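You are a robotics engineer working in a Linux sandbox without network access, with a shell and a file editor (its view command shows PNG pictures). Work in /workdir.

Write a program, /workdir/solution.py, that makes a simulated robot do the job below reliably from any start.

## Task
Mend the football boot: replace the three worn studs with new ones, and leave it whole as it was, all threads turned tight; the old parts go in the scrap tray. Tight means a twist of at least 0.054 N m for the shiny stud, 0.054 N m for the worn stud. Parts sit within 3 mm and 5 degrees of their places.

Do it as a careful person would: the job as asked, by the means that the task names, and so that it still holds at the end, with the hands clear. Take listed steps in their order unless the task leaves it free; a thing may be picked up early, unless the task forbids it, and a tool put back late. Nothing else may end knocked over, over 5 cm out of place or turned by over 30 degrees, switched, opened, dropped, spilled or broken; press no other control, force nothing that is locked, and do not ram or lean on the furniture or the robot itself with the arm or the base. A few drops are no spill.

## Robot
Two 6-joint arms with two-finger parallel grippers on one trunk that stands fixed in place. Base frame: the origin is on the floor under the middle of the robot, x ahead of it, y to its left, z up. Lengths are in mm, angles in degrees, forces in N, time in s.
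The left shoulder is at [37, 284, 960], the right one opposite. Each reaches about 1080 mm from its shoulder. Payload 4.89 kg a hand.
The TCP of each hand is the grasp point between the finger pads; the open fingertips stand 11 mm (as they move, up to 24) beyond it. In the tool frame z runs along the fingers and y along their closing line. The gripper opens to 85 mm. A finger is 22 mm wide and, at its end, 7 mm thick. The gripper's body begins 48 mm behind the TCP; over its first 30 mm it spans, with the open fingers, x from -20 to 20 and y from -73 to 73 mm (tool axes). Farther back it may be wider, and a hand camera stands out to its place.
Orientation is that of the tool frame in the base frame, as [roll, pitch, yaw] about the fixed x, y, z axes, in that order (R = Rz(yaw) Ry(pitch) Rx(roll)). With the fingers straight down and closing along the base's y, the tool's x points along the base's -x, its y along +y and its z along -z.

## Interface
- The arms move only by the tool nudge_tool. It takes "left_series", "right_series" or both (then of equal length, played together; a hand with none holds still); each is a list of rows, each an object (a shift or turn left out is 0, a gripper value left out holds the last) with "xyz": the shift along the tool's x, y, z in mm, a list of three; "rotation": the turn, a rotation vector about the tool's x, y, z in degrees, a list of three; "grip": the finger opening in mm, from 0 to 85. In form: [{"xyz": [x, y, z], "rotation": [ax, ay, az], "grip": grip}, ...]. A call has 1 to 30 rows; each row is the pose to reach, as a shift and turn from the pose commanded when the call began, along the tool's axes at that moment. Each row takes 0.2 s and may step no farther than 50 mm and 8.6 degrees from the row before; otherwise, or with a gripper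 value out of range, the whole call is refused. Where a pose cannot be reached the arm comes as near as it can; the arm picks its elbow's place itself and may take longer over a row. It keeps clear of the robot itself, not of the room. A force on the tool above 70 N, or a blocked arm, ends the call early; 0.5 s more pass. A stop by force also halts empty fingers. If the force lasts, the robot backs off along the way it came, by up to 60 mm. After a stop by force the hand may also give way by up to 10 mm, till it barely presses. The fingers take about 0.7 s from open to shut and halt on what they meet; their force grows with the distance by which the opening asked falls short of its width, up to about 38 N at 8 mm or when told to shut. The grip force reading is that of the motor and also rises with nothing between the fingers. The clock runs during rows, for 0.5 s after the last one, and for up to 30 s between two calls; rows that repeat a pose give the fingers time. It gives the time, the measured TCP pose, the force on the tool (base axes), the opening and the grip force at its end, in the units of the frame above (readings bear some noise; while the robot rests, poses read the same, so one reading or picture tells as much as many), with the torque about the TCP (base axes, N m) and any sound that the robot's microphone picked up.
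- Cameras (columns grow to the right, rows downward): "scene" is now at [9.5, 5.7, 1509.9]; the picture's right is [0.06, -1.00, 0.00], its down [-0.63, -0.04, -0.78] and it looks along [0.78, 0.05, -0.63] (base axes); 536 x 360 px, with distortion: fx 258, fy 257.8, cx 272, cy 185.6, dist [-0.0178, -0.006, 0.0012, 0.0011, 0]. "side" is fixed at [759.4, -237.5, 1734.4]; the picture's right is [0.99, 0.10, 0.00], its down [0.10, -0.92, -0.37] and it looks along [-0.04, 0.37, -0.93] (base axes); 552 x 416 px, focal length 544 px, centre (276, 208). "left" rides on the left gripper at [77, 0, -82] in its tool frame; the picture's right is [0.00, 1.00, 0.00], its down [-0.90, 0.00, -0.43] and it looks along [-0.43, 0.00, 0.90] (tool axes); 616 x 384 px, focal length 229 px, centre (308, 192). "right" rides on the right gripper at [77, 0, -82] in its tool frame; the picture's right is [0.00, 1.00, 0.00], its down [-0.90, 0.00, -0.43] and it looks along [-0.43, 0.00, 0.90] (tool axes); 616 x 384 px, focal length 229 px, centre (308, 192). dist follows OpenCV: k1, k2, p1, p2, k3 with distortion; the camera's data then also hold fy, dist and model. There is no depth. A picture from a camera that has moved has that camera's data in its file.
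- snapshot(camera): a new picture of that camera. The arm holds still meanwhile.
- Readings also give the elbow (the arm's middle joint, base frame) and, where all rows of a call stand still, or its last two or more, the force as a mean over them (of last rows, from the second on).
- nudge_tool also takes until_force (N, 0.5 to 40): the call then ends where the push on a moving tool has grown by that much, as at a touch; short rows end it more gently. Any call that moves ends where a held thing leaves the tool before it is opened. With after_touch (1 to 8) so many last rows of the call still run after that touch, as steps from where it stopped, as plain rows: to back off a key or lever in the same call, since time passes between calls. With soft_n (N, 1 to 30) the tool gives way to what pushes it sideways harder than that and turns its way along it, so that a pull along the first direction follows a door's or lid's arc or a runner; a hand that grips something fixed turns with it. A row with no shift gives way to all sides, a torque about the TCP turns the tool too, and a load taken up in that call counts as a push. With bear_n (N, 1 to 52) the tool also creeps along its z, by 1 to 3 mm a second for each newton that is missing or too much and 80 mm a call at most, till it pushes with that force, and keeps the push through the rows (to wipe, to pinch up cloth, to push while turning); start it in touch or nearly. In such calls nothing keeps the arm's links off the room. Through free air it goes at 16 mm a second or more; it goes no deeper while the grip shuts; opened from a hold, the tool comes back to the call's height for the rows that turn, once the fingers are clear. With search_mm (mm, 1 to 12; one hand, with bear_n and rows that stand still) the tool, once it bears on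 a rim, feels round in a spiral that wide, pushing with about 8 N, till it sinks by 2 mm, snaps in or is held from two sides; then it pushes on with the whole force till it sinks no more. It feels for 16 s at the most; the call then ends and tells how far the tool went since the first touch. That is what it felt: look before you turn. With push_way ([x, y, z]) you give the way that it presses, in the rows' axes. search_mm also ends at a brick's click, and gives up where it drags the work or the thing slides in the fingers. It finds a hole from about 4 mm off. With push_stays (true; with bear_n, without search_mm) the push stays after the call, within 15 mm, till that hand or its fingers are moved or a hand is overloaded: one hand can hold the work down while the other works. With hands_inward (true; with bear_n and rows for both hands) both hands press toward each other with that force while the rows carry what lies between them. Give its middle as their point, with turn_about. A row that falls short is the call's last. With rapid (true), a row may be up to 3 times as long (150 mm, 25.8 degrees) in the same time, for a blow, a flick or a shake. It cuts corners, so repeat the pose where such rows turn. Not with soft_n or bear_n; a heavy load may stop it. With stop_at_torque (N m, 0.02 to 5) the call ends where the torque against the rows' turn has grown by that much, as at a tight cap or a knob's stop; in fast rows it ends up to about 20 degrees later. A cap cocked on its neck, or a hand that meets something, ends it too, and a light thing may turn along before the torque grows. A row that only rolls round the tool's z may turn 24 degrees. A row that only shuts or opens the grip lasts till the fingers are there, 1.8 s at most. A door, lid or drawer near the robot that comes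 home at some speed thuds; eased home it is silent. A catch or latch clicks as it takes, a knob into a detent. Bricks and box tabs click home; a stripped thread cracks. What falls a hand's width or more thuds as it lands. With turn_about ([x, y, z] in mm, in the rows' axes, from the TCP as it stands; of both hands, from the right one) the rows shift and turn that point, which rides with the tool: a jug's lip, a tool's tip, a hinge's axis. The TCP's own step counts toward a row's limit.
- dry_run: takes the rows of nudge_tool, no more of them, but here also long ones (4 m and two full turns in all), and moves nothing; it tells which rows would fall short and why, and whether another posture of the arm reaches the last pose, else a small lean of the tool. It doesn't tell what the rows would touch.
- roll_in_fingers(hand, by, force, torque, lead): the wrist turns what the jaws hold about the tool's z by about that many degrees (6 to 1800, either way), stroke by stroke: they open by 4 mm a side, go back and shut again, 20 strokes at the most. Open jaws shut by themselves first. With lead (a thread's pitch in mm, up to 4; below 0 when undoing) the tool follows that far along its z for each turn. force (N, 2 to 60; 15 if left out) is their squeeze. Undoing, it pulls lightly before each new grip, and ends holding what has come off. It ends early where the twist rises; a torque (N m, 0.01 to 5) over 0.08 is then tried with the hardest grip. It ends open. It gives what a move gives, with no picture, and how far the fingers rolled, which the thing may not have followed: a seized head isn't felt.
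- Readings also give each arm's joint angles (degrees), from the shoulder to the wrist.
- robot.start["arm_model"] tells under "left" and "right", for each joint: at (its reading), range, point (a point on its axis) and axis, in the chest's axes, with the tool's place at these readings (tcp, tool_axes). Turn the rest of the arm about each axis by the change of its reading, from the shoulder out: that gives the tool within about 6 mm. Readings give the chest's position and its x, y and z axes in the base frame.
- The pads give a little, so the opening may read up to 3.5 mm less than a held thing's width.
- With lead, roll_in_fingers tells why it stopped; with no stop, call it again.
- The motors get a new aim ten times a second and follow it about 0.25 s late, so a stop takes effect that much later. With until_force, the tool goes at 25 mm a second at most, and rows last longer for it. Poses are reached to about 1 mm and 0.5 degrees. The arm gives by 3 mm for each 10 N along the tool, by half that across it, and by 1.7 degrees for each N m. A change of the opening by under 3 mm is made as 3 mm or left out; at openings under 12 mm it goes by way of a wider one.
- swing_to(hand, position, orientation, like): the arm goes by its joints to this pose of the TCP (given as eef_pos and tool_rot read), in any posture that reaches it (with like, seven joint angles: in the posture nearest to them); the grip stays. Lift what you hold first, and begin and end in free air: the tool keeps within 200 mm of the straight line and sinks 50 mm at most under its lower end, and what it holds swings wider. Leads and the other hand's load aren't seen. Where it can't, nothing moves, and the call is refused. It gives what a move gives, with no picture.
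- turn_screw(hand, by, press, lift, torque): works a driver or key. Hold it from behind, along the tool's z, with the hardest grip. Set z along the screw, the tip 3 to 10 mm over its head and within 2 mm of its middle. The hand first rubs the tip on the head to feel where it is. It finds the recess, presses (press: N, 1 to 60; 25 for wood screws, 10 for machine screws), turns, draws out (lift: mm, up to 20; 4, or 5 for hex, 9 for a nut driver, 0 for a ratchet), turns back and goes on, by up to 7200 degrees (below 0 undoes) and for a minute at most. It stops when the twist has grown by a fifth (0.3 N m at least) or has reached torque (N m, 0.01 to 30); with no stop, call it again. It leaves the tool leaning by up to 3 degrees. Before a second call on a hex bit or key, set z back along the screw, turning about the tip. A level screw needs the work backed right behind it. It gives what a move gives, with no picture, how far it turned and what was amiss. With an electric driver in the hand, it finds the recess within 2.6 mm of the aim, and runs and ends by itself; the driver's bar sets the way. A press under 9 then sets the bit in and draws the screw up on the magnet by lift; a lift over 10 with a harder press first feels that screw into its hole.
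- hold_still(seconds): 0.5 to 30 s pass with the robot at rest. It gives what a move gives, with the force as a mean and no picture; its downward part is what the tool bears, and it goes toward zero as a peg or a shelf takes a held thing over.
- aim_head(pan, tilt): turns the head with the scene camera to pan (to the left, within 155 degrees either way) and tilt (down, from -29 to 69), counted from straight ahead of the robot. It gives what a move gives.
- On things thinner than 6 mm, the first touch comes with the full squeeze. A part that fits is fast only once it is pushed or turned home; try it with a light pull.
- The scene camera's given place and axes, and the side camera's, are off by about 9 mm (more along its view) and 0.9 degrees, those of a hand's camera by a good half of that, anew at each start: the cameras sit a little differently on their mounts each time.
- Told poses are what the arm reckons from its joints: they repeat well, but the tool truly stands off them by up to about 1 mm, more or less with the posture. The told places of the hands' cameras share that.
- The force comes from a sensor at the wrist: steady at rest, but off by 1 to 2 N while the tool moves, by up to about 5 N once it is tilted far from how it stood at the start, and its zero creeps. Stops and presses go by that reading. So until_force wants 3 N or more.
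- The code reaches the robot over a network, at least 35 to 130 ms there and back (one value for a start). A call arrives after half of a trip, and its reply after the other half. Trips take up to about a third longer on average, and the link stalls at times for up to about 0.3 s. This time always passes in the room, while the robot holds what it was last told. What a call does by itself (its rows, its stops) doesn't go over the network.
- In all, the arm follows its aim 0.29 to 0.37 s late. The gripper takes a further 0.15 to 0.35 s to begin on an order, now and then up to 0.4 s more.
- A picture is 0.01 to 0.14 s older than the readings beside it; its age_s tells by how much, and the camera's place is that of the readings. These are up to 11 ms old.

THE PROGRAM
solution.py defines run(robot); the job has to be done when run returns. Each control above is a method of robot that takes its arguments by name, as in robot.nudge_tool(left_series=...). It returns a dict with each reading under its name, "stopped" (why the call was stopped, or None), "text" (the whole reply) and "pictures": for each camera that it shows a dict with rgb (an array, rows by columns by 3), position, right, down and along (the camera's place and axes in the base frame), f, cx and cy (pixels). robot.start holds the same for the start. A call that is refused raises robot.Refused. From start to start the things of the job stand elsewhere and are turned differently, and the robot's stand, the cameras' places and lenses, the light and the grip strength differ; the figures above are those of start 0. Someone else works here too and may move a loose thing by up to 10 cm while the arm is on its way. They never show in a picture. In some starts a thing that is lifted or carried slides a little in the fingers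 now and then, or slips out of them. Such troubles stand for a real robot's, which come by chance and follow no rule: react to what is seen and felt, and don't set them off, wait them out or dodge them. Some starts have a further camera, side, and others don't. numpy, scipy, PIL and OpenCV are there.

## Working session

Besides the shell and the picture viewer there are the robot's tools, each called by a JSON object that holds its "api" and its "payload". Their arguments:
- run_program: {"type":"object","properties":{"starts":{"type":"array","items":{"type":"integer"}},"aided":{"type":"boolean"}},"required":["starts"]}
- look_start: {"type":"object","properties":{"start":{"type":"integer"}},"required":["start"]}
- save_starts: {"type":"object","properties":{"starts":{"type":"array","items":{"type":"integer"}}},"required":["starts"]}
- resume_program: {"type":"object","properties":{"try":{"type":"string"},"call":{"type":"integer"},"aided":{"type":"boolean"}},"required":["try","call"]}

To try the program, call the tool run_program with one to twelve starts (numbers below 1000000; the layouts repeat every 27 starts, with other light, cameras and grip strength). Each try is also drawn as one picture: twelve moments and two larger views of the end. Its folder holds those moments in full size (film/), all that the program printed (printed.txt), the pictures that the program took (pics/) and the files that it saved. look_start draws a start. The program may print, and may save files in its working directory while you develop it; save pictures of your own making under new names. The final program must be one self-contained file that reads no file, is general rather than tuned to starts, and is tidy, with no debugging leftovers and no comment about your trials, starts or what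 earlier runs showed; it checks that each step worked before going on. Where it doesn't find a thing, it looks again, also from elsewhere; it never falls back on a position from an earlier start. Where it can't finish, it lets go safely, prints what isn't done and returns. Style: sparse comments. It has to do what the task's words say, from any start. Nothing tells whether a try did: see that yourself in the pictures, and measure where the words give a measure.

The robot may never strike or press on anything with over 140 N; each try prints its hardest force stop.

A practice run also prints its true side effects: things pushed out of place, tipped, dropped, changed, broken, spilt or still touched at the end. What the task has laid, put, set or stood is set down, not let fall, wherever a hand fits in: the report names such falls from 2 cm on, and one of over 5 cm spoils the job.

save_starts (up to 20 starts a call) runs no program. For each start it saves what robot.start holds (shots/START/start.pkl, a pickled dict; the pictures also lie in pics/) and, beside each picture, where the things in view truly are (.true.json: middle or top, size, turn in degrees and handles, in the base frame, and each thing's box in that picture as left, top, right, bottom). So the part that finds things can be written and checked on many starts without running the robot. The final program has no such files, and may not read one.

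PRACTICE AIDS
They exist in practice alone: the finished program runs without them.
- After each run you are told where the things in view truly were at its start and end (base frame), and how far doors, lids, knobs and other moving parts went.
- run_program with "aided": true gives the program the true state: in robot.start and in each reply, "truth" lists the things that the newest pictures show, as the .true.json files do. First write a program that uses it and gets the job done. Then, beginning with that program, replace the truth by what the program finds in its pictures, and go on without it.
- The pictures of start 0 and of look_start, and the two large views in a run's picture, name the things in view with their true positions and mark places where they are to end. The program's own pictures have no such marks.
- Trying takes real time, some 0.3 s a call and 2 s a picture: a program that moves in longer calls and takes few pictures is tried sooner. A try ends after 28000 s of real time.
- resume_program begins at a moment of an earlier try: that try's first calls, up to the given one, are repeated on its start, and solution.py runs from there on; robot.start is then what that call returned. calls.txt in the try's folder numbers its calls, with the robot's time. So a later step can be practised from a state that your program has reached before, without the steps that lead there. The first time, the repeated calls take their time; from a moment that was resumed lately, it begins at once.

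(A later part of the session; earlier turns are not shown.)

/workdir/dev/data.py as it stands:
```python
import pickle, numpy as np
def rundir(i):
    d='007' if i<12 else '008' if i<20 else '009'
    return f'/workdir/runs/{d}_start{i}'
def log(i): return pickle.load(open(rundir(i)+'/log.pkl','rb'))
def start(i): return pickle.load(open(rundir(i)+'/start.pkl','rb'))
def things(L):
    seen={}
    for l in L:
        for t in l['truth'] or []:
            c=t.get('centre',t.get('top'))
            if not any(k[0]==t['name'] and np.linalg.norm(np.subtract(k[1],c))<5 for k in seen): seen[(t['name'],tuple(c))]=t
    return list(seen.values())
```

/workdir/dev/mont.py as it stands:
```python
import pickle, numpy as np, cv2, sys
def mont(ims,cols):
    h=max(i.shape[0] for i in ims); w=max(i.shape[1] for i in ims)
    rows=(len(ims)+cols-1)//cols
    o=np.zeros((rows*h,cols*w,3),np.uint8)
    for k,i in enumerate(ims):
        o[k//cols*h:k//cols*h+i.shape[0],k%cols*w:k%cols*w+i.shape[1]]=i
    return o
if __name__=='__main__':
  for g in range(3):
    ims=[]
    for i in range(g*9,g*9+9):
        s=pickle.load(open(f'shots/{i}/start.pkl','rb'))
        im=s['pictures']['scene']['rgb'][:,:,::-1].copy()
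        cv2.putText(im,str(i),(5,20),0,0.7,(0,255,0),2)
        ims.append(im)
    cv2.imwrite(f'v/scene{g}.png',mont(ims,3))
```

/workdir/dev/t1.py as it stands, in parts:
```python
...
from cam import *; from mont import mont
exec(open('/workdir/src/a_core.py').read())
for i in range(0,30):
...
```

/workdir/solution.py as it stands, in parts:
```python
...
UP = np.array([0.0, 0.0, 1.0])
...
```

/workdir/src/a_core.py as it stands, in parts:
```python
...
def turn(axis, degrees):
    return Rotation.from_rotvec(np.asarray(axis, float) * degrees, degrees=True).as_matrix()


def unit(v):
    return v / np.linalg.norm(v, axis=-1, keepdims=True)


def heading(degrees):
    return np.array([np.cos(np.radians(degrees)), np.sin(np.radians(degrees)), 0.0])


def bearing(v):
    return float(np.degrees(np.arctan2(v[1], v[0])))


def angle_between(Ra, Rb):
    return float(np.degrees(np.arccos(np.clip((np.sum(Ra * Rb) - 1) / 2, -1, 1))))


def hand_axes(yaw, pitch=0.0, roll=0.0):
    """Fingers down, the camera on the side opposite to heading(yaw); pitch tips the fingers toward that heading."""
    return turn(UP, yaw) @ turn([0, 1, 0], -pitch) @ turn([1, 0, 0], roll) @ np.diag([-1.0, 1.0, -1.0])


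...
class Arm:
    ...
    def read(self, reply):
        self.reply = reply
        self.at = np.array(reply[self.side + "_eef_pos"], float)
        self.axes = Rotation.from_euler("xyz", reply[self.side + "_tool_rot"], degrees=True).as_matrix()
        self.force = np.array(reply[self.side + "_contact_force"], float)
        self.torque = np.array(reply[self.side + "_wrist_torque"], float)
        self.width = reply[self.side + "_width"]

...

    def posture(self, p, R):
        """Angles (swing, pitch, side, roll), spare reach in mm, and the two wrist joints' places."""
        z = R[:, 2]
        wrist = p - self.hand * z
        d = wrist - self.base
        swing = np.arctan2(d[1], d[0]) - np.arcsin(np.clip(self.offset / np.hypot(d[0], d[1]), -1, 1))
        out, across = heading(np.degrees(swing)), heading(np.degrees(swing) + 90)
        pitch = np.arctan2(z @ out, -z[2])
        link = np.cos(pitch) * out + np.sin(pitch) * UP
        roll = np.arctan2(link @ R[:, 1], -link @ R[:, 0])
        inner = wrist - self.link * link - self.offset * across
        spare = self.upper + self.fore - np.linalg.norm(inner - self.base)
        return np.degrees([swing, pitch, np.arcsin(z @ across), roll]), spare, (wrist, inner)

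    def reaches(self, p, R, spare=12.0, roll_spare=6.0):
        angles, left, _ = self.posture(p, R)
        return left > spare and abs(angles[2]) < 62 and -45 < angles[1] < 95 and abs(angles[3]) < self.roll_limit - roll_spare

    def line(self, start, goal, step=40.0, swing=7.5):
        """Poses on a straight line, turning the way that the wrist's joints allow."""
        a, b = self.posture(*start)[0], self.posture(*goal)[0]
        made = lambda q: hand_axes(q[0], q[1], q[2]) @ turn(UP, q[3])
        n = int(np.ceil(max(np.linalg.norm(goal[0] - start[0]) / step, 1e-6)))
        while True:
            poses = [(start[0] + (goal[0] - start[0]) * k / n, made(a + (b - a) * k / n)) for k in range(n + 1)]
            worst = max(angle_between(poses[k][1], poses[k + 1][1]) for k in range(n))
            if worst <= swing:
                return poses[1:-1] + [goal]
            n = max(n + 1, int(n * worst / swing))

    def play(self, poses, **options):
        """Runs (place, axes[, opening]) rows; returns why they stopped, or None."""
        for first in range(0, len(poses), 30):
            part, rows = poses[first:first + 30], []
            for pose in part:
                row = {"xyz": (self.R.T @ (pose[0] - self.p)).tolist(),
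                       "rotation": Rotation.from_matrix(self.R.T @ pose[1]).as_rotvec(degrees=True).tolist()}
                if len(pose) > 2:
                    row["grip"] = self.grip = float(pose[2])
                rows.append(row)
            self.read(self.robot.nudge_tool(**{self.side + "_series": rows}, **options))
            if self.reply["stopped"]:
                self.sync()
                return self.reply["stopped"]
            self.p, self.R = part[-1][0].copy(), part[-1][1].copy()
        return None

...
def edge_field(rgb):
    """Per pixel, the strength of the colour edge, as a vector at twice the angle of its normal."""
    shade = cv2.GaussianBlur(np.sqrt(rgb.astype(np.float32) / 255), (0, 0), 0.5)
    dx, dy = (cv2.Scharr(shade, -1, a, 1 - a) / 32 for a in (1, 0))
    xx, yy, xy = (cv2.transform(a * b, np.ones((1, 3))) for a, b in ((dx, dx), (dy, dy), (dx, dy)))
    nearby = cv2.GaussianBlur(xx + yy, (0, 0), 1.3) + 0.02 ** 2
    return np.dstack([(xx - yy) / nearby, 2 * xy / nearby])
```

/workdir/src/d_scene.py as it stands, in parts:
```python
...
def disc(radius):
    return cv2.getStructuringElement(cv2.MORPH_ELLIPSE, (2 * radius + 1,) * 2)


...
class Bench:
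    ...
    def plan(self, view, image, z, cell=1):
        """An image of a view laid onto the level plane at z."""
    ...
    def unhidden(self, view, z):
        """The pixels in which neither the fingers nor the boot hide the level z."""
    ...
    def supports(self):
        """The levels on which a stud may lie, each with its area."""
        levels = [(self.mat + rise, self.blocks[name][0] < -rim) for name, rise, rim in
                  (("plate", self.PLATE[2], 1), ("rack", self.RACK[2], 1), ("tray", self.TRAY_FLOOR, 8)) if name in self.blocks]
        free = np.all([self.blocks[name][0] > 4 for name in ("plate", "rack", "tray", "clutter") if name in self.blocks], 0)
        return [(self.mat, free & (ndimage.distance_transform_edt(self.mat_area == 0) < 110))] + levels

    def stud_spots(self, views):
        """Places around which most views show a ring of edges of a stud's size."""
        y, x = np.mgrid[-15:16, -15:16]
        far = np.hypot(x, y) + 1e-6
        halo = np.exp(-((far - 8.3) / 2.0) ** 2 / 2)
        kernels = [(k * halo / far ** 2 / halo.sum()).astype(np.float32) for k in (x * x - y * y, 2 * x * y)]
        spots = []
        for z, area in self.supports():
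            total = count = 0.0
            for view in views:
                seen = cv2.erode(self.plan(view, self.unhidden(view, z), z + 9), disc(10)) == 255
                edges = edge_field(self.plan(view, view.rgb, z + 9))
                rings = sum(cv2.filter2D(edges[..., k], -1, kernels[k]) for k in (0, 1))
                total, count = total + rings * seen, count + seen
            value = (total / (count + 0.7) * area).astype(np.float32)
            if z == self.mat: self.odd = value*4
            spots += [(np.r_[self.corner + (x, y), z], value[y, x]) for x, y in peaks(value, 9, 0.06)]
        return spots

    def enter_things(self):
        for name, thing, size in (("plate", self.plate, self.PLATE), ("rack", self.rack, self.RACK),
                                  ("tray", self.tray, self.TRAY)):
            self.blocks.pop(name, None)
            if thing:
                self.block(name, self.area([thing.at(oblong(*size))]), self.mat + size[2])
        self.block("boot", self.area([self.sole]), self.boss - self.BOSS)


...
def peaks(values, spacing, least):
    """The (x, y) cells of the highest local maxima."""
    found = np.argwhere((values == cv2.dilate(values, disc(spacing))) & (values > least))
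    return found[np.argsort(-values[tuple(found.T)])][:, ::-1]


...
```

```bash
cd /workdir && ls dev && cat dev/lib.py dev/hooks.py dev/e5.py && cat dev/t_sc.py
```

```text
base.py
cam.py
crops.py
data.py
e1.py
e2.py
e3.py
e4.py
e5.py
e6.py
e7.py
e8.py
handfig.py
hooks.py
lens.pkl
lens_ba.pkl
lib.py
m2.py
ml.py
mont.py
summ.py
t1.py
t_cal.py
t_crop2.py
t_dim.py
t_fing.py
t_pad.py
t_rect.py
t_sc.py
import sys, glob, pickle, time
sys.path.insert(0,'/workdir/dev')
import data
from mont import mont
for _f in sorted(glob.glob('/workdir/src/*.py')): exec(compile(open(_f).read(),_f,'exec'))
np.set_printoptions(precision=2,suppress=True,linewidth=170)
class FakeRobot:
    def __init__(s,st): s.start=st
def logged_views(L,st,side='right',arm=None):
    arm=arm or Arm(FakeRobot(st),side); out=[]
    for l in L:
        if l['cam']!=side: continue
        arm.read(l['state']); v=View(l['pic'],arm); v.truth=l['truth']; v.tag=l['tag']; out.append(v)
    return arm,out
def load(i,cal=True):
    L=data.log(i); st=data.start(i); arm,V=logged_views(L,st)
    if cal:
        arm.lens=pickle.load(open('/workdir/dev/lens.pkl','rb'))[i]
        for v in V: v.aim(arm.lens)
    return arm,V,data.things(L),st
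def bench(i):
    arm,V,T,st=load(i)
    b=np.array([t for t in T if t['name']=='football boot'][0]['centre'])
    B=Bench(b+[20,-15,0]); B.find_sole(V,870); B.find_studs_on_sole(V); B.find_stand(V); B.find_rack(V)
    B.mat0=B.mat
    if B.rack: B.mat=B.rack.place[2]
    B.find_tray(V); B.find_clutter(V); B.enter_things()
    return arm,V,T,B
def true_pose(t):
    a=turn(UP,t['yaw'])@np.array([np.sin(np.radians(t['tilt'])),0,np.cos(np.radians(t['tilt']))])
    return np.array(t['centre'])-7.0*a,a

import pickle, time
LOG=[]
class Spy:
    def __init__(s, robot): s.r=robot; s.start=robot.start; s.Refused=robot.Refused; s.last=robot.start; s.tag=''
    def __getattr__(s, name):
        f=getattr(s.r,name)
        def g(**k):
            o=f(**k)
            if name=='snapshot':
                c=k['camera']; pic=dict(o['pictures'][c])
                LOG.append(dict(tag=s.tag,cam=c,pic=pic,truth=o.get('truth'),state={a:b for a,b in s.last.items() if a not in('pictures','truth','arm_model')}))
            elif name!='dry_run': s.last=o
            return o
        return g
def dump(robot):
    pickle.dump(LOG,open('log.pkl','wb'))
    pickle.dump({k:v for k,v in robot.start.items()},open('start.pkl','wb'))
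def brief(a):
    o=a.reply
    std=('time','left_','right_','chest','head pan','right joints','left joints')
    extra=[l for l in o['text'].split('\n') if not l.startswith(std)]
    return ' t=%s %s %s F%s T%s w%s g%s %s'%(o.get('time'),a.at,o[a.side+'_tool_rot'],a.force,a.torque,a.width,o[a.side+'_finger_force'],' | '.join(extra)[:150])
def studs(o):
    return [(t['name'][0],t['centre'],t['yaw'],t['tilt']) for t in o['truth'] if 'stud' in t['name'] and 'rack' not in t['name']]

def find_sole(view, z):
    hsv = cv2.cvtColor(cv2.blur(view.rgb, (3, 3)), cv2.COLOR_RGB2HSV)
    mask = cv2.inRange(hsv, (5, 150, 100), (12, 255, 255))
    mask = cv2.morphologyEx(mask, cv2.MORPH_OPEN, np.ones((3, 3), np.uint8))
    best = None
    for c in cv2.findContours(mask, cv2.RETR_EXTERNAL, cv2.CHAIN_APPROX_NONE)[0]:
        if len(c) < 40: continue
        o = view.on_plane(c[:, 0], z)[:, :2].astype(np.float32)
        m = cv2.moments(o)
        if best is None or m['m00'] > best[0]:
            best = (m['m00'], np.array([m['m10'] / m['m00'], m['m01'] / m['m00'], z]), np.degrees(0.5 * np.arctan2(2 * m['mu11'], m['mu20'] - m['mu02'])))
    return best

def view_pose(target, D, R):
    local = np.array([77., 0, -82]) + D * np.array([-np.sin(np.radians(10)), 0, np.cos(np.radians(10))])
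    return target - R @ local, R

def run(robot):
    robot = Spy(robot); t0=time.time()
    L, Rr = Arm(robot, 'left'), Arm(robot, 'right')
    area, c, yaw = find_sole(View(robot.start['pictures']['scene']), 898)
    print(area, c, yaw)
    def go(a, pose):
        a.sync(); print(a.play(a.line((a.p, a.R), pose) + [pose]) or '', end=''); a.sync()
    park = lambda a: (a.base * [1, .9, 0] + [420, 0, 1150], hand_axes(0))
    go(L, park(L))
    def calib(a):
        hd = bearing(c - a.base)
        for az, lean, spin in [(0, 35, 0), (-50, 30, 10), (-30, 18, 60), (0, 25, 120), (10,15,60), (50, 30, -10), (30, 18, -60), (0, 25, -120)]:
            for more in range(0, 30, 4):
                pose = view_pose(c, 280, hand_axes(hd + az, lean + more) @ turn(UP, spin))
                if a.reaches(*pose): break
            else:
                print('no', az, lean, spin); continue
            go(a, pose); robot.tag = 'cal'; a.look()
    calib(Rr)
    B = turn(UP, yaw)
    a = Rr
    rack = c + B @ [0, -115, -150]
    for off, az, lean, spin in [((0, 0), 0, 5, 0), ((70, 0), 0, 5, 0), ((-60, 0), 0, 0, 0), ((0, 0), 90, 15, 0), ((0, 20), 0, 0, 120), ((40, -20), 0, 0, -100), ((0,0),0,30,0)]:
        for more in range(0, 30, 4):
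            R = turn(heading(bearing(rack - a.base) - 90), more) @ hand_axes(yaw + az, lean) @ turn(UP, spin)
            p, R = view_pose(rack + B @ [*off, 0], 280, R)
            p = p - R[:, 2] * max(0, (950 - p[2]) / -R[2, 2])
            if a.reaches(p, R): break
        go(a, (p, R)); robot.tag = 'rack'; a.look()
    go(a, (a.p + [-100, 0, 100], a.R))
    if abs(c[1] - 15) < 25 and robot.start['left_eef_pos'][0] > 521 and robot.start['left_eef_pos'][0] < 522:
        for w in (85, 30):
          for sp in (0, 90):
            go(a, (np.array([520, -80, 1000.]), hand_axes(sp))); a.set_grip(w)
            go(L, (np.array([520, 120, 1040.]), hand_axes(-90, 65))); robot.tag = 'hand'; L.look()
    print('wall', time.time() - t0, robot.last['time'])
    dump(robot)
from lib import *
ims=[]
for i in map(int,sys.argv[1:]):
    arm,V,T,B=bench(i); t=time.time()
    S=B.stud_spots(V); P=np.array([s[0] for s in S]); W=np.array([s[1] for s in S])*100
    out=[]; used=set()
    for tt in T:
        if tt['name']=='shiny stud' and tt['centre'][2]<850:
            d=np.linalg.norm(P[:,:2]-tt['centre'][:2],axis=1); k=d.argmin(); out.append('%.1f/%.0f'%(d[k],W[k])); used.add(k)
    print(i,out,len(S),np.sort([w for k,w in enumerate(W) if k not in used])[::-1].round()[:14],'%.1f'%(time.time()-t))
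    if i in (12,20,22): ims+=[B.mosaic(V,B.mat+4)[0][:,:,::-1],cv2.cvtColor(np.clip(B.odd*255,0,255).astype(np.uint8),cv2.COLOR_GRAY2BGR)]
cv2.imwrite('/workdir/v/m.png',mont([x[40:660,40:660] for x in ims[::2]+ims[1::2]],3))
```

```bash
cd /workdir && ls v | tail -30; cat dev/e8.py; cat dev/data.py
```

```text
m.png
m2.png
scene0.png
scene1.png
scene2.png
side0.png
side1.png
side2.png

def run(robot):
    robot = Spy(robot); a = Arm(robot,'right')
    def tr():
        a.look(); return [s[1:] for s in studs(LOG[-1]) if s[0]=='w'][:1]
    def short(): return '%s %s F%s T%s w%s %s'%(a.at,a.reply['right_tool_rot'],a.force,a.torque,a.width,' | '.join(l for l in a.reply['text'].split('\n') if not l.startswith(('time','left_','right_','chest','head pan','right joints','left joints')))[:60])
    R0=hand_axes(169.3); tip=np.array([716.2,-5.8,902.]); L=934.6-902
    a.set_grip(10)
    for dx,tilt in [(0,0),(3,0),(4,0),(5,0),(6.5,0),(0,5),(0,10),(0,15),(0,22)]:
        R=turn([0,1,0],tilt)@R0
        def pose(h,az=0):
            Q=turn(UP,az)@R
            return (tip+[dx,0,h]-Q[:,2]*L,Q)
        a.play(a.line((a.p,a.R),pose(6))+[pose(6)]*2)
        st=a.play([pose(6-i) for i in range(1,10)],until_force=4); a.rest(0.6)
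        h=(a.at+a.axes[:,2]*L-tip)[2]
        print('---',dx,tilt,'h %.1f'%h,bool(st),short(),tr())
        a.play([pose(h-0.5,-5*i) for i in range(1,9)]); a.rest(.6); print('   turned',short(),tr())
        a.play([pose(h+1,-40),pose(h+2,-40)]); a.rest(.6); print('   pulled',short(),tr())
        a.play([pose(h,-40)]+[pose(h,-40+5*i) for i in range(1,13)]); 
        st=a.play([pose(h+i,20) for i in range(1,9)],until_force=6); print('   lifted',bool(st),short(),tr())
        if st: break
        a.play([pose(8,20-5*i) for i in range(1,5)])
    dump(robot)
import pickle, numpy as np
def rundir(i):
    d='007' if i<12 else '008' if i<20 else '009'
    return f'/workdir/runs/{d}_start{i}'
def log(i): return pickle.load(open(rundir(i)+'/log.pkl','rb'))
def start(i): return pickle.load(open(rundir(i)+'/start.pkl','rb'))
def things(L):
    seen={}
    for l in L:
        for t in l['truth'] or []:
            c=t.get('centre',t.get('top'))
            if not any(k[0]==t['name'] and np.linalg.norm(np.subtract(k[1],c))<5 for k in seen): seen[(t['name'],tuple(c))]=t
    return list(seen.values())
```

View /workdir/start0/pics/000_scene.png

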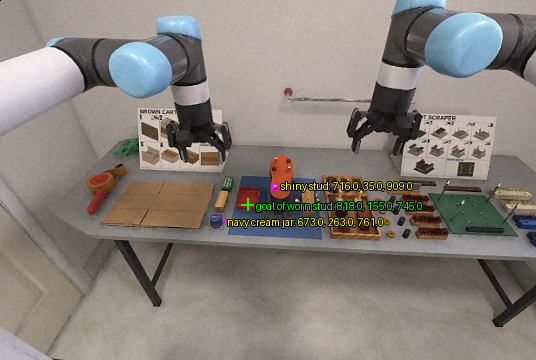

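View /workdir/v/m.png

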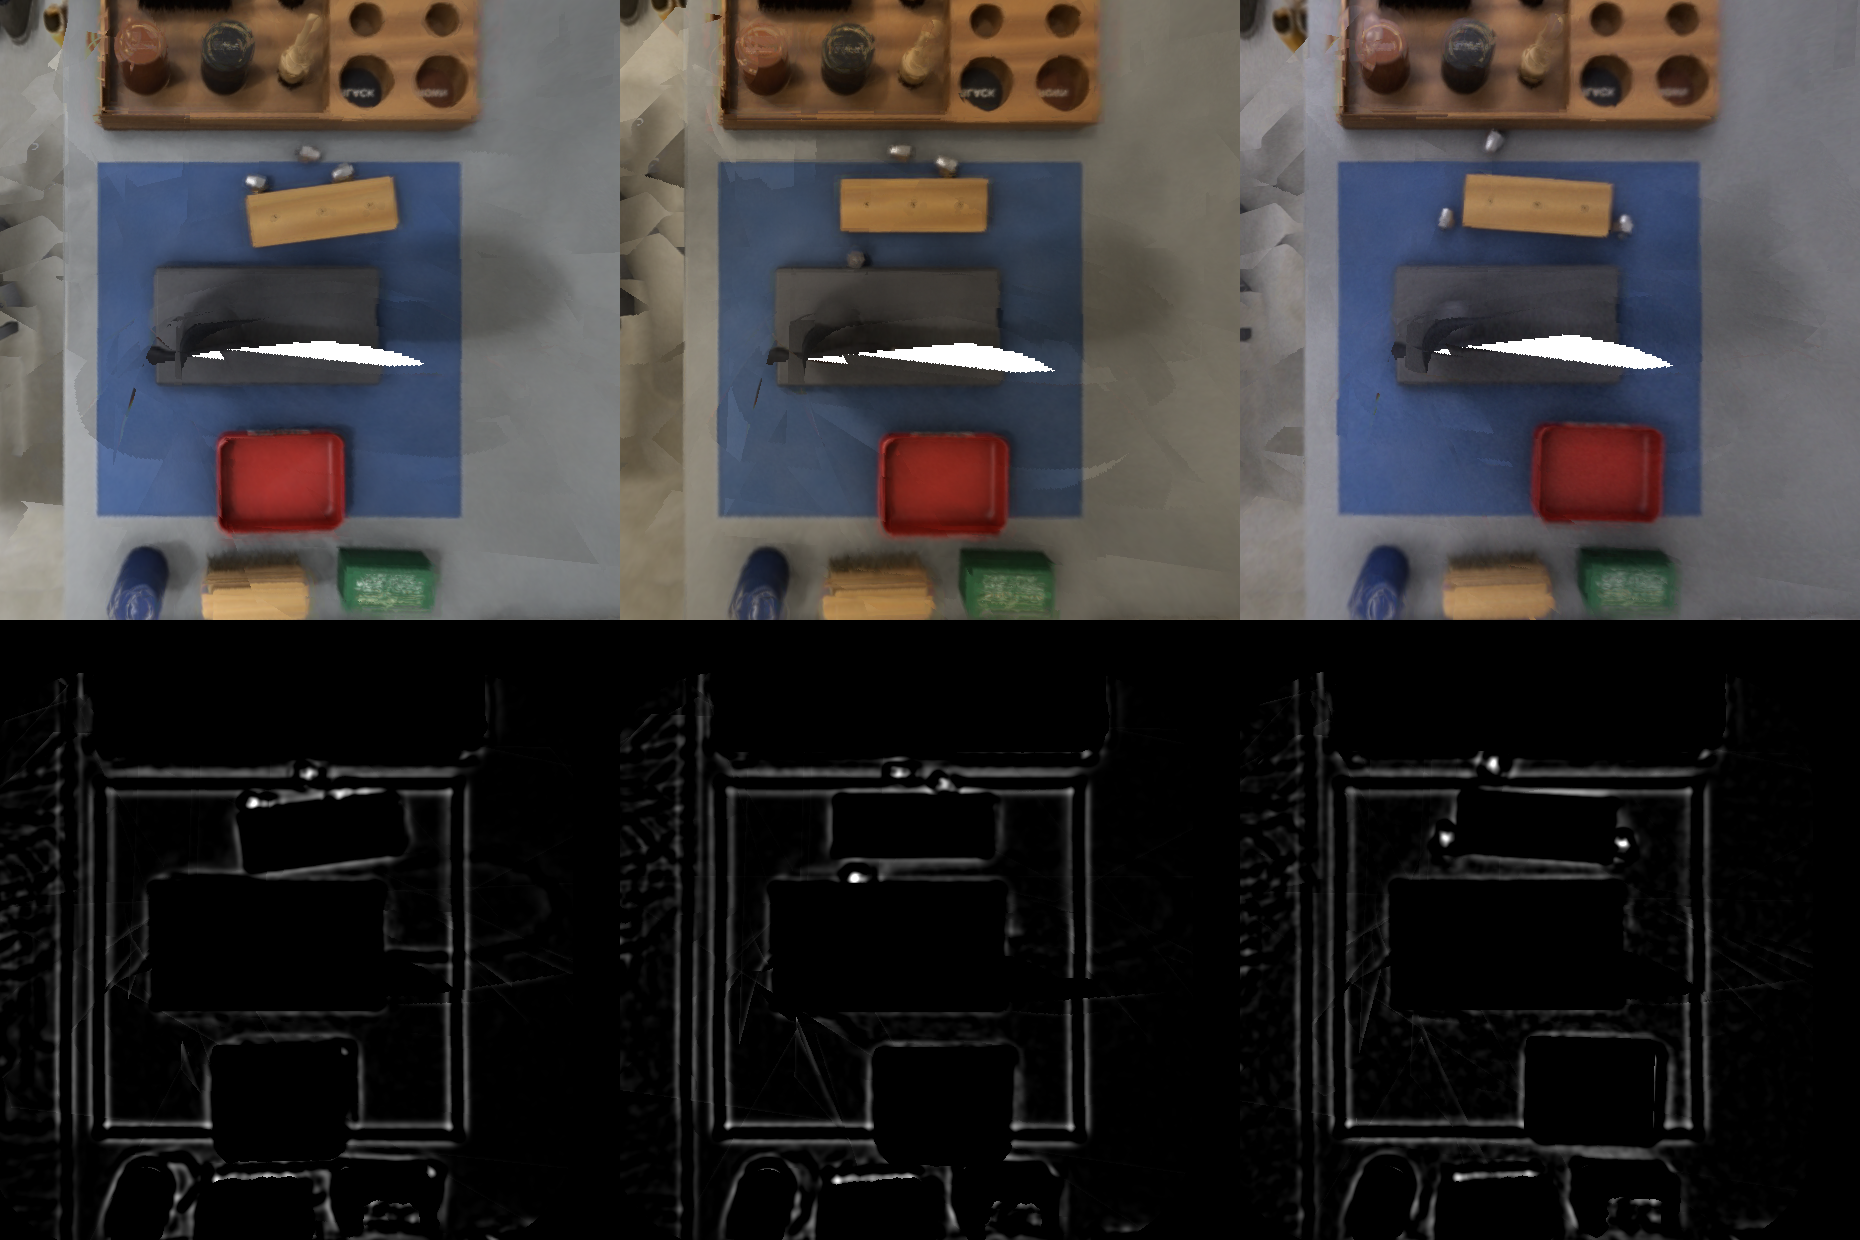

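```bash
cd /workdir/dev && cat > t_list.py <<'E'
from lib import *
for i in range(27):
    L=data.log(i); T=data.things(L)
    b=[t for t in T if t['name']=='football boot'][0]; R=turn(UP,b['yaw'])
    s=' %2d boot %s yaw %s |'%(i,b['centre'][:2],b['yaw'])
    R=turn(UP,-45) if i==16 else np.eye(3)
    for t in T:
        if t['name']=='shiny stud' and t['centre'][2]<850:
            c=(np.array(t['centre'])-[*b['centre'][:2],0])@R
            s+=' (%d,%d,%d y%d t%d)'%(*c,t['yaw'],t['tilt'])
    print(s)
E
python t_list.py
```

```text
  0 boot [818.0, 15.0] yaw 0.0 | (8,-161,749 y-169 t90) (42,-158,749 y176 t90) (1,-71,751 y109 t113)
  1 boot [818.0, 115.0] yaw 0.0 | (85,-131,749 y97 t90) (66,-71,749 y79 t90) (-86,-79,749 y125 t90)
  2 boot [818.0, 15.0] yaw 0.0 | (-45,-120,768 y-90 t0) (69,-71,751 y66 t115) (45,-120,768 y-90 t0)
  3 boot [818.0, -35.0] yaw 0.0 | (78,-155,749 y-38 t90) (-45,-159,749 y-38 t90) (57,-84,749 y168 t90)
  4 boot [818.0, -85.0] yaw 0.0 | (-34,-162,749 y-54 t90) (85,-91,749 y94 t90) (83,-132,749 y-74 t90)
  5 boot [818.0, -85.0] yaw 0.0 | (-37,-160,749 y-176 t90) (-24,-79,749 y-116 t90) (34,-161,749 y-122 t90)
  6 boot [818.0, 15.0] yaw 0.0 | (86,-156,749 y-50 t90) (0,-120,768 y-90 t0) (81,-88,749 y-27 t90)
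  7 boot [818.0, -85.0] yaw 0.0 | (-78,-147,749 y-32 t90) (60,-148,749 y-91 t90) (-28,-156,749 y-64 t90)
  8 boot [818.0, 15.0] yaw 0.0 | (-85,-98,749 y100 t90) (63,-83,750 y-87 t105) (45,-120,768 y-90 t0)
  9 boot [818.0, 15.0] yaw 0.0 | (-43,-158,749 y71 t90) (-88,-132,749 y-38 t90) (9,-81,749 y57 t90)
 10 boot [818.0, 15.0] yaw 0.0 | (66,-141,752 y-84 t125) (-4,-164,749 y-68 t90) (-59,-152,749 y29 t90)
 11 boot [818.0, 115.0] yaw 0.0 | (35,-157,750 y-61 t85) (9,-80,749 y43 t90) (83,-117,749 y-92 t90)
 12 boot [818.0, -35.0] yaw 0.0 | (16,-171,748 y-170 t90) (-34,-142,749 y-162 t90) (51,-152,749 y159 t90)
 13 boot [818.0, 65.0] yaw 0.0 | (19,-80,749 y79 t90) (-79,-138,751 y111 t112) (-70,-83,752 y102 t69)
 14 boot [818.0, 65.0] yaw 0.0 | (-57,-154,749 y115 t90) (-29,-83,749 y176 t90) (21,-86,751 y5 t111)
 15 boot [818.0, 15.0] yaw 0.0 | (2,-160,749 y-4 t90) (-37,-149,749 y3 t90) (77,-158,749 y69 t90)
 16 boot [801.0, -356.0] yaw -45.0 | (24,-72,749 y22 t90) (74,-156,749 y160 t90) (77,-99,750 y-69 t106)
 17 boot [818.0, -35.0] yaw 0.0 | (-19,-160,749 y126 t90) (-87,-92,749 y30 t90) (44,-85,753 y92 t128)
 18 boot [818.0, 115.0] yaw 0.0 | (-33,-158,749 y7 t90) (85,-117,749 y6 t90) (-67,-82,749 y87 t90)
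 19 boot [819.0, 115.0] yaw 0.0 | (-71,-84,749 y127 t90) (-13,-84,749 y-171 t90) (33,-81,749 y-131 t90)
 20 boot [818.0, 15.0] yaw 0.0 | (-10,-173,748 y-83 t90) (-56,-70,754 y102 t173) (34,-160,749 y-147 t90)
 21 boot [819.0, 115.0] yaw 0.0 | (-13,-158,749 y57 t90) (83,-143,749 y-149 t90) (-50,-84,751 y80 t75)
 22 boot [818.0, 15.0] yaw 0.0 | (-38,-183,748 y26 t90) (91,-97,750 y9 t106) (-86,-104,749 y-78 t90)
 23 boot [818.0, 15.0] yaw 0.0 | (-103,-144,749 y-120 t90) (0,-120,768 y-90 t0) (85,-134,749 y-154 t90)
 24 boot [818.0, 15.0] yaw 0.0 | (-63,-119,768 y-92 t0) (63,-151,749 y179 t90) (10,-161,749 y94 t90)
 25 boot [818.0, 115.0] yaw 0.0 | (-77,-86,749 y29 t90) (33,-179,748 y-23 t90) (1,-163,749 y-67 t90)
 26 boot [818.0, 65.0] yaw 0.0 | (-58,-106,768 y-91 t0) (-87,-141,749 y107 t90) (68,-96,751 y-14 t92)
```

```bash
cd /workdir && python - <<'E'
import re
p='src/a_core.py'; s=open(p).read()
s=s.replace('''    return Rotation.from_rotvec(np.asarray(axis, float) * degrees, degrees=True).as_matrix()
''','''    return Rotation.from_rotvec(np.multiply.outer(degrees, np.asarray(axis, float)), degrees=True).as_matrix()
''')
s=s.replace('''    return np.array([np.cos(np.radians(degrees)), np.sin(np.radians(degrees)), 0.0])
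''','''    angle = np.radians(degrees)
    return np.stack([np.cos(angle), np.sin(angle), np.zeros_like(angle)], -1)
''')
s=s.replace('''    return float(np.degrees(np.arctan2(v[1], v[0])))
''','''    return np.degrees(np.arctan2(v[..., 1], v[..., 0]))


def dot(a, b):
    return np.sum(a * b, -1)


def length(v):
    return np.linalg.norm(v, axis=-1)


def grid(*ranges):
    return np.array(list(itertools.product(*ranges)), float)
''')
s=s.replace('''    return v / np.linalg.norm(v, axis=-1, keepdims=True)''','''    return v / np.linalg.norm(v, axis=-1, keepdims=True)''')
s=s.replace('''    return float(np.degrees(np.arccos(np.clip((np.sum(Ra * Rb) - 1) / 2, -1, 1))))''','''    return np.degrees(np.arccos(np.clip((np.sum(Ra * Rb, (-2, -1)) - 1) / 2, -1, 1)))''')
a=s.index('    def posture(self'); b=s.index('    def play(self')
s=s[:a]+'''    def posture(self, p, R):
        """Angles (swing, pitch, side, roll), the spare reach in mm, and places along the wrist and forearm."""
        z = R[..., 2]
        wrist = p - self.hand * z
        d = wrist - self.base
        swing = bearing(d) - np.degrees(np.arcsin(np.clip(self.offset / length(d[..., :2]), -1, 1)))
        out, across = heading(swing), heading(swing + 90)
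        pitch = np.arctan2(dot(z, out), -z[..., 2])
        link = np.cos(pitch)[..., None] * out + np.sin(pitch)[..., None] * UP
        roll = np.arctan2(dot(link, R[..., 1]), -dot(link, R[..., 0]))
        bend = wrist - self.link * link
        inner = bend - self.offset * across
        span = length(inner - self.base)
        rise = np.arccos(np.clip((span ** 2 + self.fore ** 2 - self.upper ** 2) / (2 * span * self.fore), -1, 1))[..., None]
        back = unit(self.base - inner)
        forearm = np.cos(rise) * back + np.sin(rise) * np.cross(across, back)
        places = [wrist, (wrist + bend) / 2, bend, (bend + inner) / 2] + [inner + forearm * far for far in range(0, 241, 60)]
        angles = np.stack([swing, *np.degrees([pitch, np.arcsin(np.clip(dot(z, across), -1, 1)), roll])], -1)
        return angles, self.upper + self.fore - span, np.stack(places, -2)

    def reaches(self, p, R, spare=12.0):
        angles, left, _ = self.posture(p, R)
        pitch, side, roll = angles[..., 1], np.abs(angles[..., 2]), np.abs(angles[..., 3])
        return (left > spare) & (side < 68) & (pitch > -45) & (pitch < 95) & (roll < self.roll_limit - 4)

    def line(self, start, goal, step=40.0, swing=7.5):
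        """Places and axes along a straight line, turning the way that the wrist's joints allow."""
        a, b = self.posture(*start)[0], self.posture(*goal)[0]
        count = int(length(goal[0] - start[0]) / step) + 1
        while True:
            share = np.linspace(0, 1, count + 1)[:, None]
            q = (a + (b - a) * share).T
            axes = hand_axes(*q[:3]) @ turn(UP, q[3])
            worst = angle_between(axes[1:], axes[:-1]).max()
            if worst <= swing:
                return (start[0] + (goal[0] - start[0]) * share)[1:], axes[1:]
            count = max(count + 1, int(count * worst / swing))

    def go(self, p, R=None, step=40.0, **options):
        return self.play(list(zip(*self.line((self.p, self.R), (p, self.R if R is None else R), step))), **options)

'''+s[b:]
open(p,'w').write(s)

p='src/d_scene.py'; s=open(p).read()
a=s.index('    def stud_spots(self'); b=s.index('    def enter_things')
s=s[:a]+'''    def stud_spots(self, views):
        """Places, the likeliest first, around which the views show a ring of edges of a stud's size."""
        y, x = np.mgrid[-15:16, -15:16]
        far, around = np.hypot(x, y), np.arctan2(y, x)
        arcs = [np.exp(-((far - 8.3) / 2.0) ** 2 / 2 + 6 * np.cos(around - k * np.pi / 4)) for k in range(8)]
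        spots = []
        for z, area in self.supports():
            total = count = 0.0
            for view in views:
                seen = cv2.erode(self.plan(view, self.unhidden(view, z), z + 9), disc(3)) == 255
                total, count = total + edge_field(self.plan(view, view.rgb, z + 9)) * seen[..., None], count + seen
            edges = (total / (count[..., None] + 0.7)).astype(np.float32)
            sectors = np.sort([sum(cv2.filter2D(edges[..., k], -1, arc * wave(2 * around) / arc.sum())
                                   for k, wave in enumerate((np.cos, np.sin))) for arc in arcs], 0)
            value = sectors[1:5].mean(0) * area
            if z == self.mat: self.odd = value*4
            spots += [(value[y, x], np.r_[self.corner + (x, y), z]) for x, y in peaks(value, 9, 0.03)]
        return [(place,v) for v, place in sorted(spots, key=lambda spot: -spot[0])]

'''+s[b:]
open(p,'w').write(s)
E
grep -n "length" src/*.py | head -20; cd dev && python t_sc.py $(seq 0 26)
```

```text
src/a_core.py:12:FLATS, HEXAGON, THREAD, PITCH = 16.0, 9.7, 4.8, 0.8     # a stud: across flats, lengths, thread pitch
src/a_core.py:42:def length(v):
src/a_core.py:117:        swing = bearing(d) - np.degrees(np.arcsin(np.clip(self.offset / length(d[..., :2]), -1, 1)))
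src/a_core.py:124:        span = length(inner - self.base)
src/a_core.py:140:        count = int(length(goal[0] - start[0]) / step) + 1
src/b_fit.py:6:    """Short pieces of a thing's edges: place, direction times length, and the normals of the two faces that meet."""
src/b_fit.py:29:            length = np.hypot(dx, dy) + 1e-6
src/b_fit.py:32:            weight = shown * length / depth
src/b_fit.py:33:            found = found + np.sum(weight * (edge[..., 0] * (dy * dy - dx * dx) - edge[..., 1] * 2 * dx * dy) / length ** 2, 1)
src/b_fit.py:76:def oblong(length, width, z):
src/b_fit.py:77:    return [(a * length / 2, b * width / 2, z) for a, b in ((1, 1), (-1, 1), (-1, -1), (1, -1))]
src/d_scene.py:129:            length, width = sorted(cv2.minAreaRect(outline)[1], reverse=True)
src/d_scene.py:130:            if 200 < length < 340 and 70 < width < 130:
0 ['2.0/19', '3.2/19', '3.2/22'] 102 [16. 16. 15. 15. 13. 13. 11. 10.  9.  9.  8.  8.  8.  7.] 2.5
1 ['1.4/21', '4.1/32', '2.0/21'] 81 [14. 13. 12. 12. 11.  9.  8.  8.  8.  8.  7.  7.  7.  7.] 2.6
2 ['0.0/33', '2.2/26', '0.0/31'] 86 [16. 15. 15. 14. 12. 11. 11. 11.  9.  8.  8.  8.  7.  7.] 2.6
3 ['5.4/24', '4.2/24', '1.4/22'] 95 [19. 18. 14. 12. 11. 11. 10. 10. 10.  9.  9.  9.  8.  8.] 2.7
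4 ['2.8/15', '2.2/21', '4.1/27'] 96 [16. 16. 15. 13. 12. 11. 11. 10. 10.  9.  8.  8.  8.  8.] 2.7
5 ['2.8/21', '1.0/25', '2.2/20'] 112 [16. 13. 12. 12. 12. 11. 11. 11. 11. 10. 10. 10. 10.  8.] 2.5
6 ['4.2/27', '1.0/33', '2.2/24'] 118 [20. 19. 15. 12. 11. 11. 10. 10.  9.  8.  8.  8.  8.  8.] 2.5
7 ['3.0/29', '3.6/26', '4.1/22'] 97 [16. 14. 12. 12. 11. 11. 10.  9.  8.  8.  8.  8.  8.  8.] 2.5
8 ['2.2/27', '2.8/25', '1.0/31'] 107 [19. 14. 11.  9.  8.  8.  8.  8.  7.  7.  7.  7.  6.  6.] 2.7
9 ['0.0/20', '2.2/29', '1.4/41'] 92 [17. 15. 15. 13. 12. 11. 11. 11. 11. 10. 10.  9.  8.  7.] 2.6
10 ['4.1/14', '2.2/25', '2.0/27'] 101 [15. 11. 11. 11. 10. 10. 10.  9.  9.  8.  8.  7.  7.  7.] 2.6
11 ['3.2/21', '1.4/28', '2.2/24'] 102 [18. 15. 14. 13. 12. 12. 11. 11. 10.  9.  8.  8.  8.  8.] 2.6
12 ['2.0/21', '2.0/29', '2.2/18'] 96 [20. 16. 13. 13. 12. 11. 11.  9.  9.  8.  8.  8.  8.  8.] 2.6
13 ['1.4/34', '4.5/14', '4.2/17'] 82 [14. 12. 12. 11. 10.  8.  8.  7.  7.  7.  6.  6.  6.  6.] 2.7
14 ['2.2/15', '1.4/23', '5.4/21'] 90 [18. 13. 12. 11.  9.  9.  9.  8.  8.  8.  8.  7.  7.  7.] 2.7
15 ['2.0/26', '2.0/27', '1.0/21'] 94 [16. 16. 16. 13. 13. 13. 12. 12. 11. 10.  9.  9.  8.  7.] 2.7
16 ['2.2/29', '1.0/16', '2.2/22'] 87 [19. 13. 13. 12. 12. 12. 11. 10. 10.  9.  9.  9.  8.  8.] 2.6
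17 ['1.0/16', '1.4/20', '2.2/21'] 87 [16. 14. 14. 11. 11. 10. 10. 10.  9.  7.  7.  7.  7.  7.] 2.6
18 ['3.2/21', '4.1/23', '2.8/23'] 100 [17. 15. 15. 14. 13. 12. 12. 11. 10. 10.  9.  9.  8.  8.] 2.8
19 ['4.1/26', '0.0/25', '2.2/29'] 91 [16. 14. 10. 10. 10.  9.  8.  8.  8.  7.  7.  7.  7.  7.] 2.8
20 ['2.2/20', '3.0/37', '1.0/18'] 93 [17. 12. 12. 11. 11. 11. 10.  9.  8.  8.  8.  7.  7.  7.] 2.9
21 ['1.4/30', '5.1/18', '2.2/23'] 86 [20. 16. 15. 15. 14. 12. 10.  9.  9.  8.  8.  8.  7.  7.] 2.9
22 ['1.4/29', '4.1/28', '4.5/23'] 88 [16. 16. 15. 10.  9.  9.  9.  9.  9.  8.  7.  7.  7.  7.] 2.7
23 ['2.2/23', '0.0/29', '3.2/17'] 93 [23. 19. 18. 12. 12. 11.  9.  9.  8.  8.  8.  7.  7.  7.] 2.7
24 ['1.0/35', '5.0/18', '1.4/16'] 111 [15. 15. 14. 13. 12. 12. 11. 10.  9.  9.  8.  8.  8.  8.] 2.9
25 ['2.2/21', '1.4/20', '3.6/30'] 96 [22. 16. 12. 12. 11. 10. 10.  8.  8.  8.  8.  8.  7.  7.] 2.9
26 ['1.0/34', '1.0/17', '4.5/23'] 88 [22. 14. 14. 13.  9.  9.  9.  8.  8.  8.  8.  7.  7.  7.] 2.6
```

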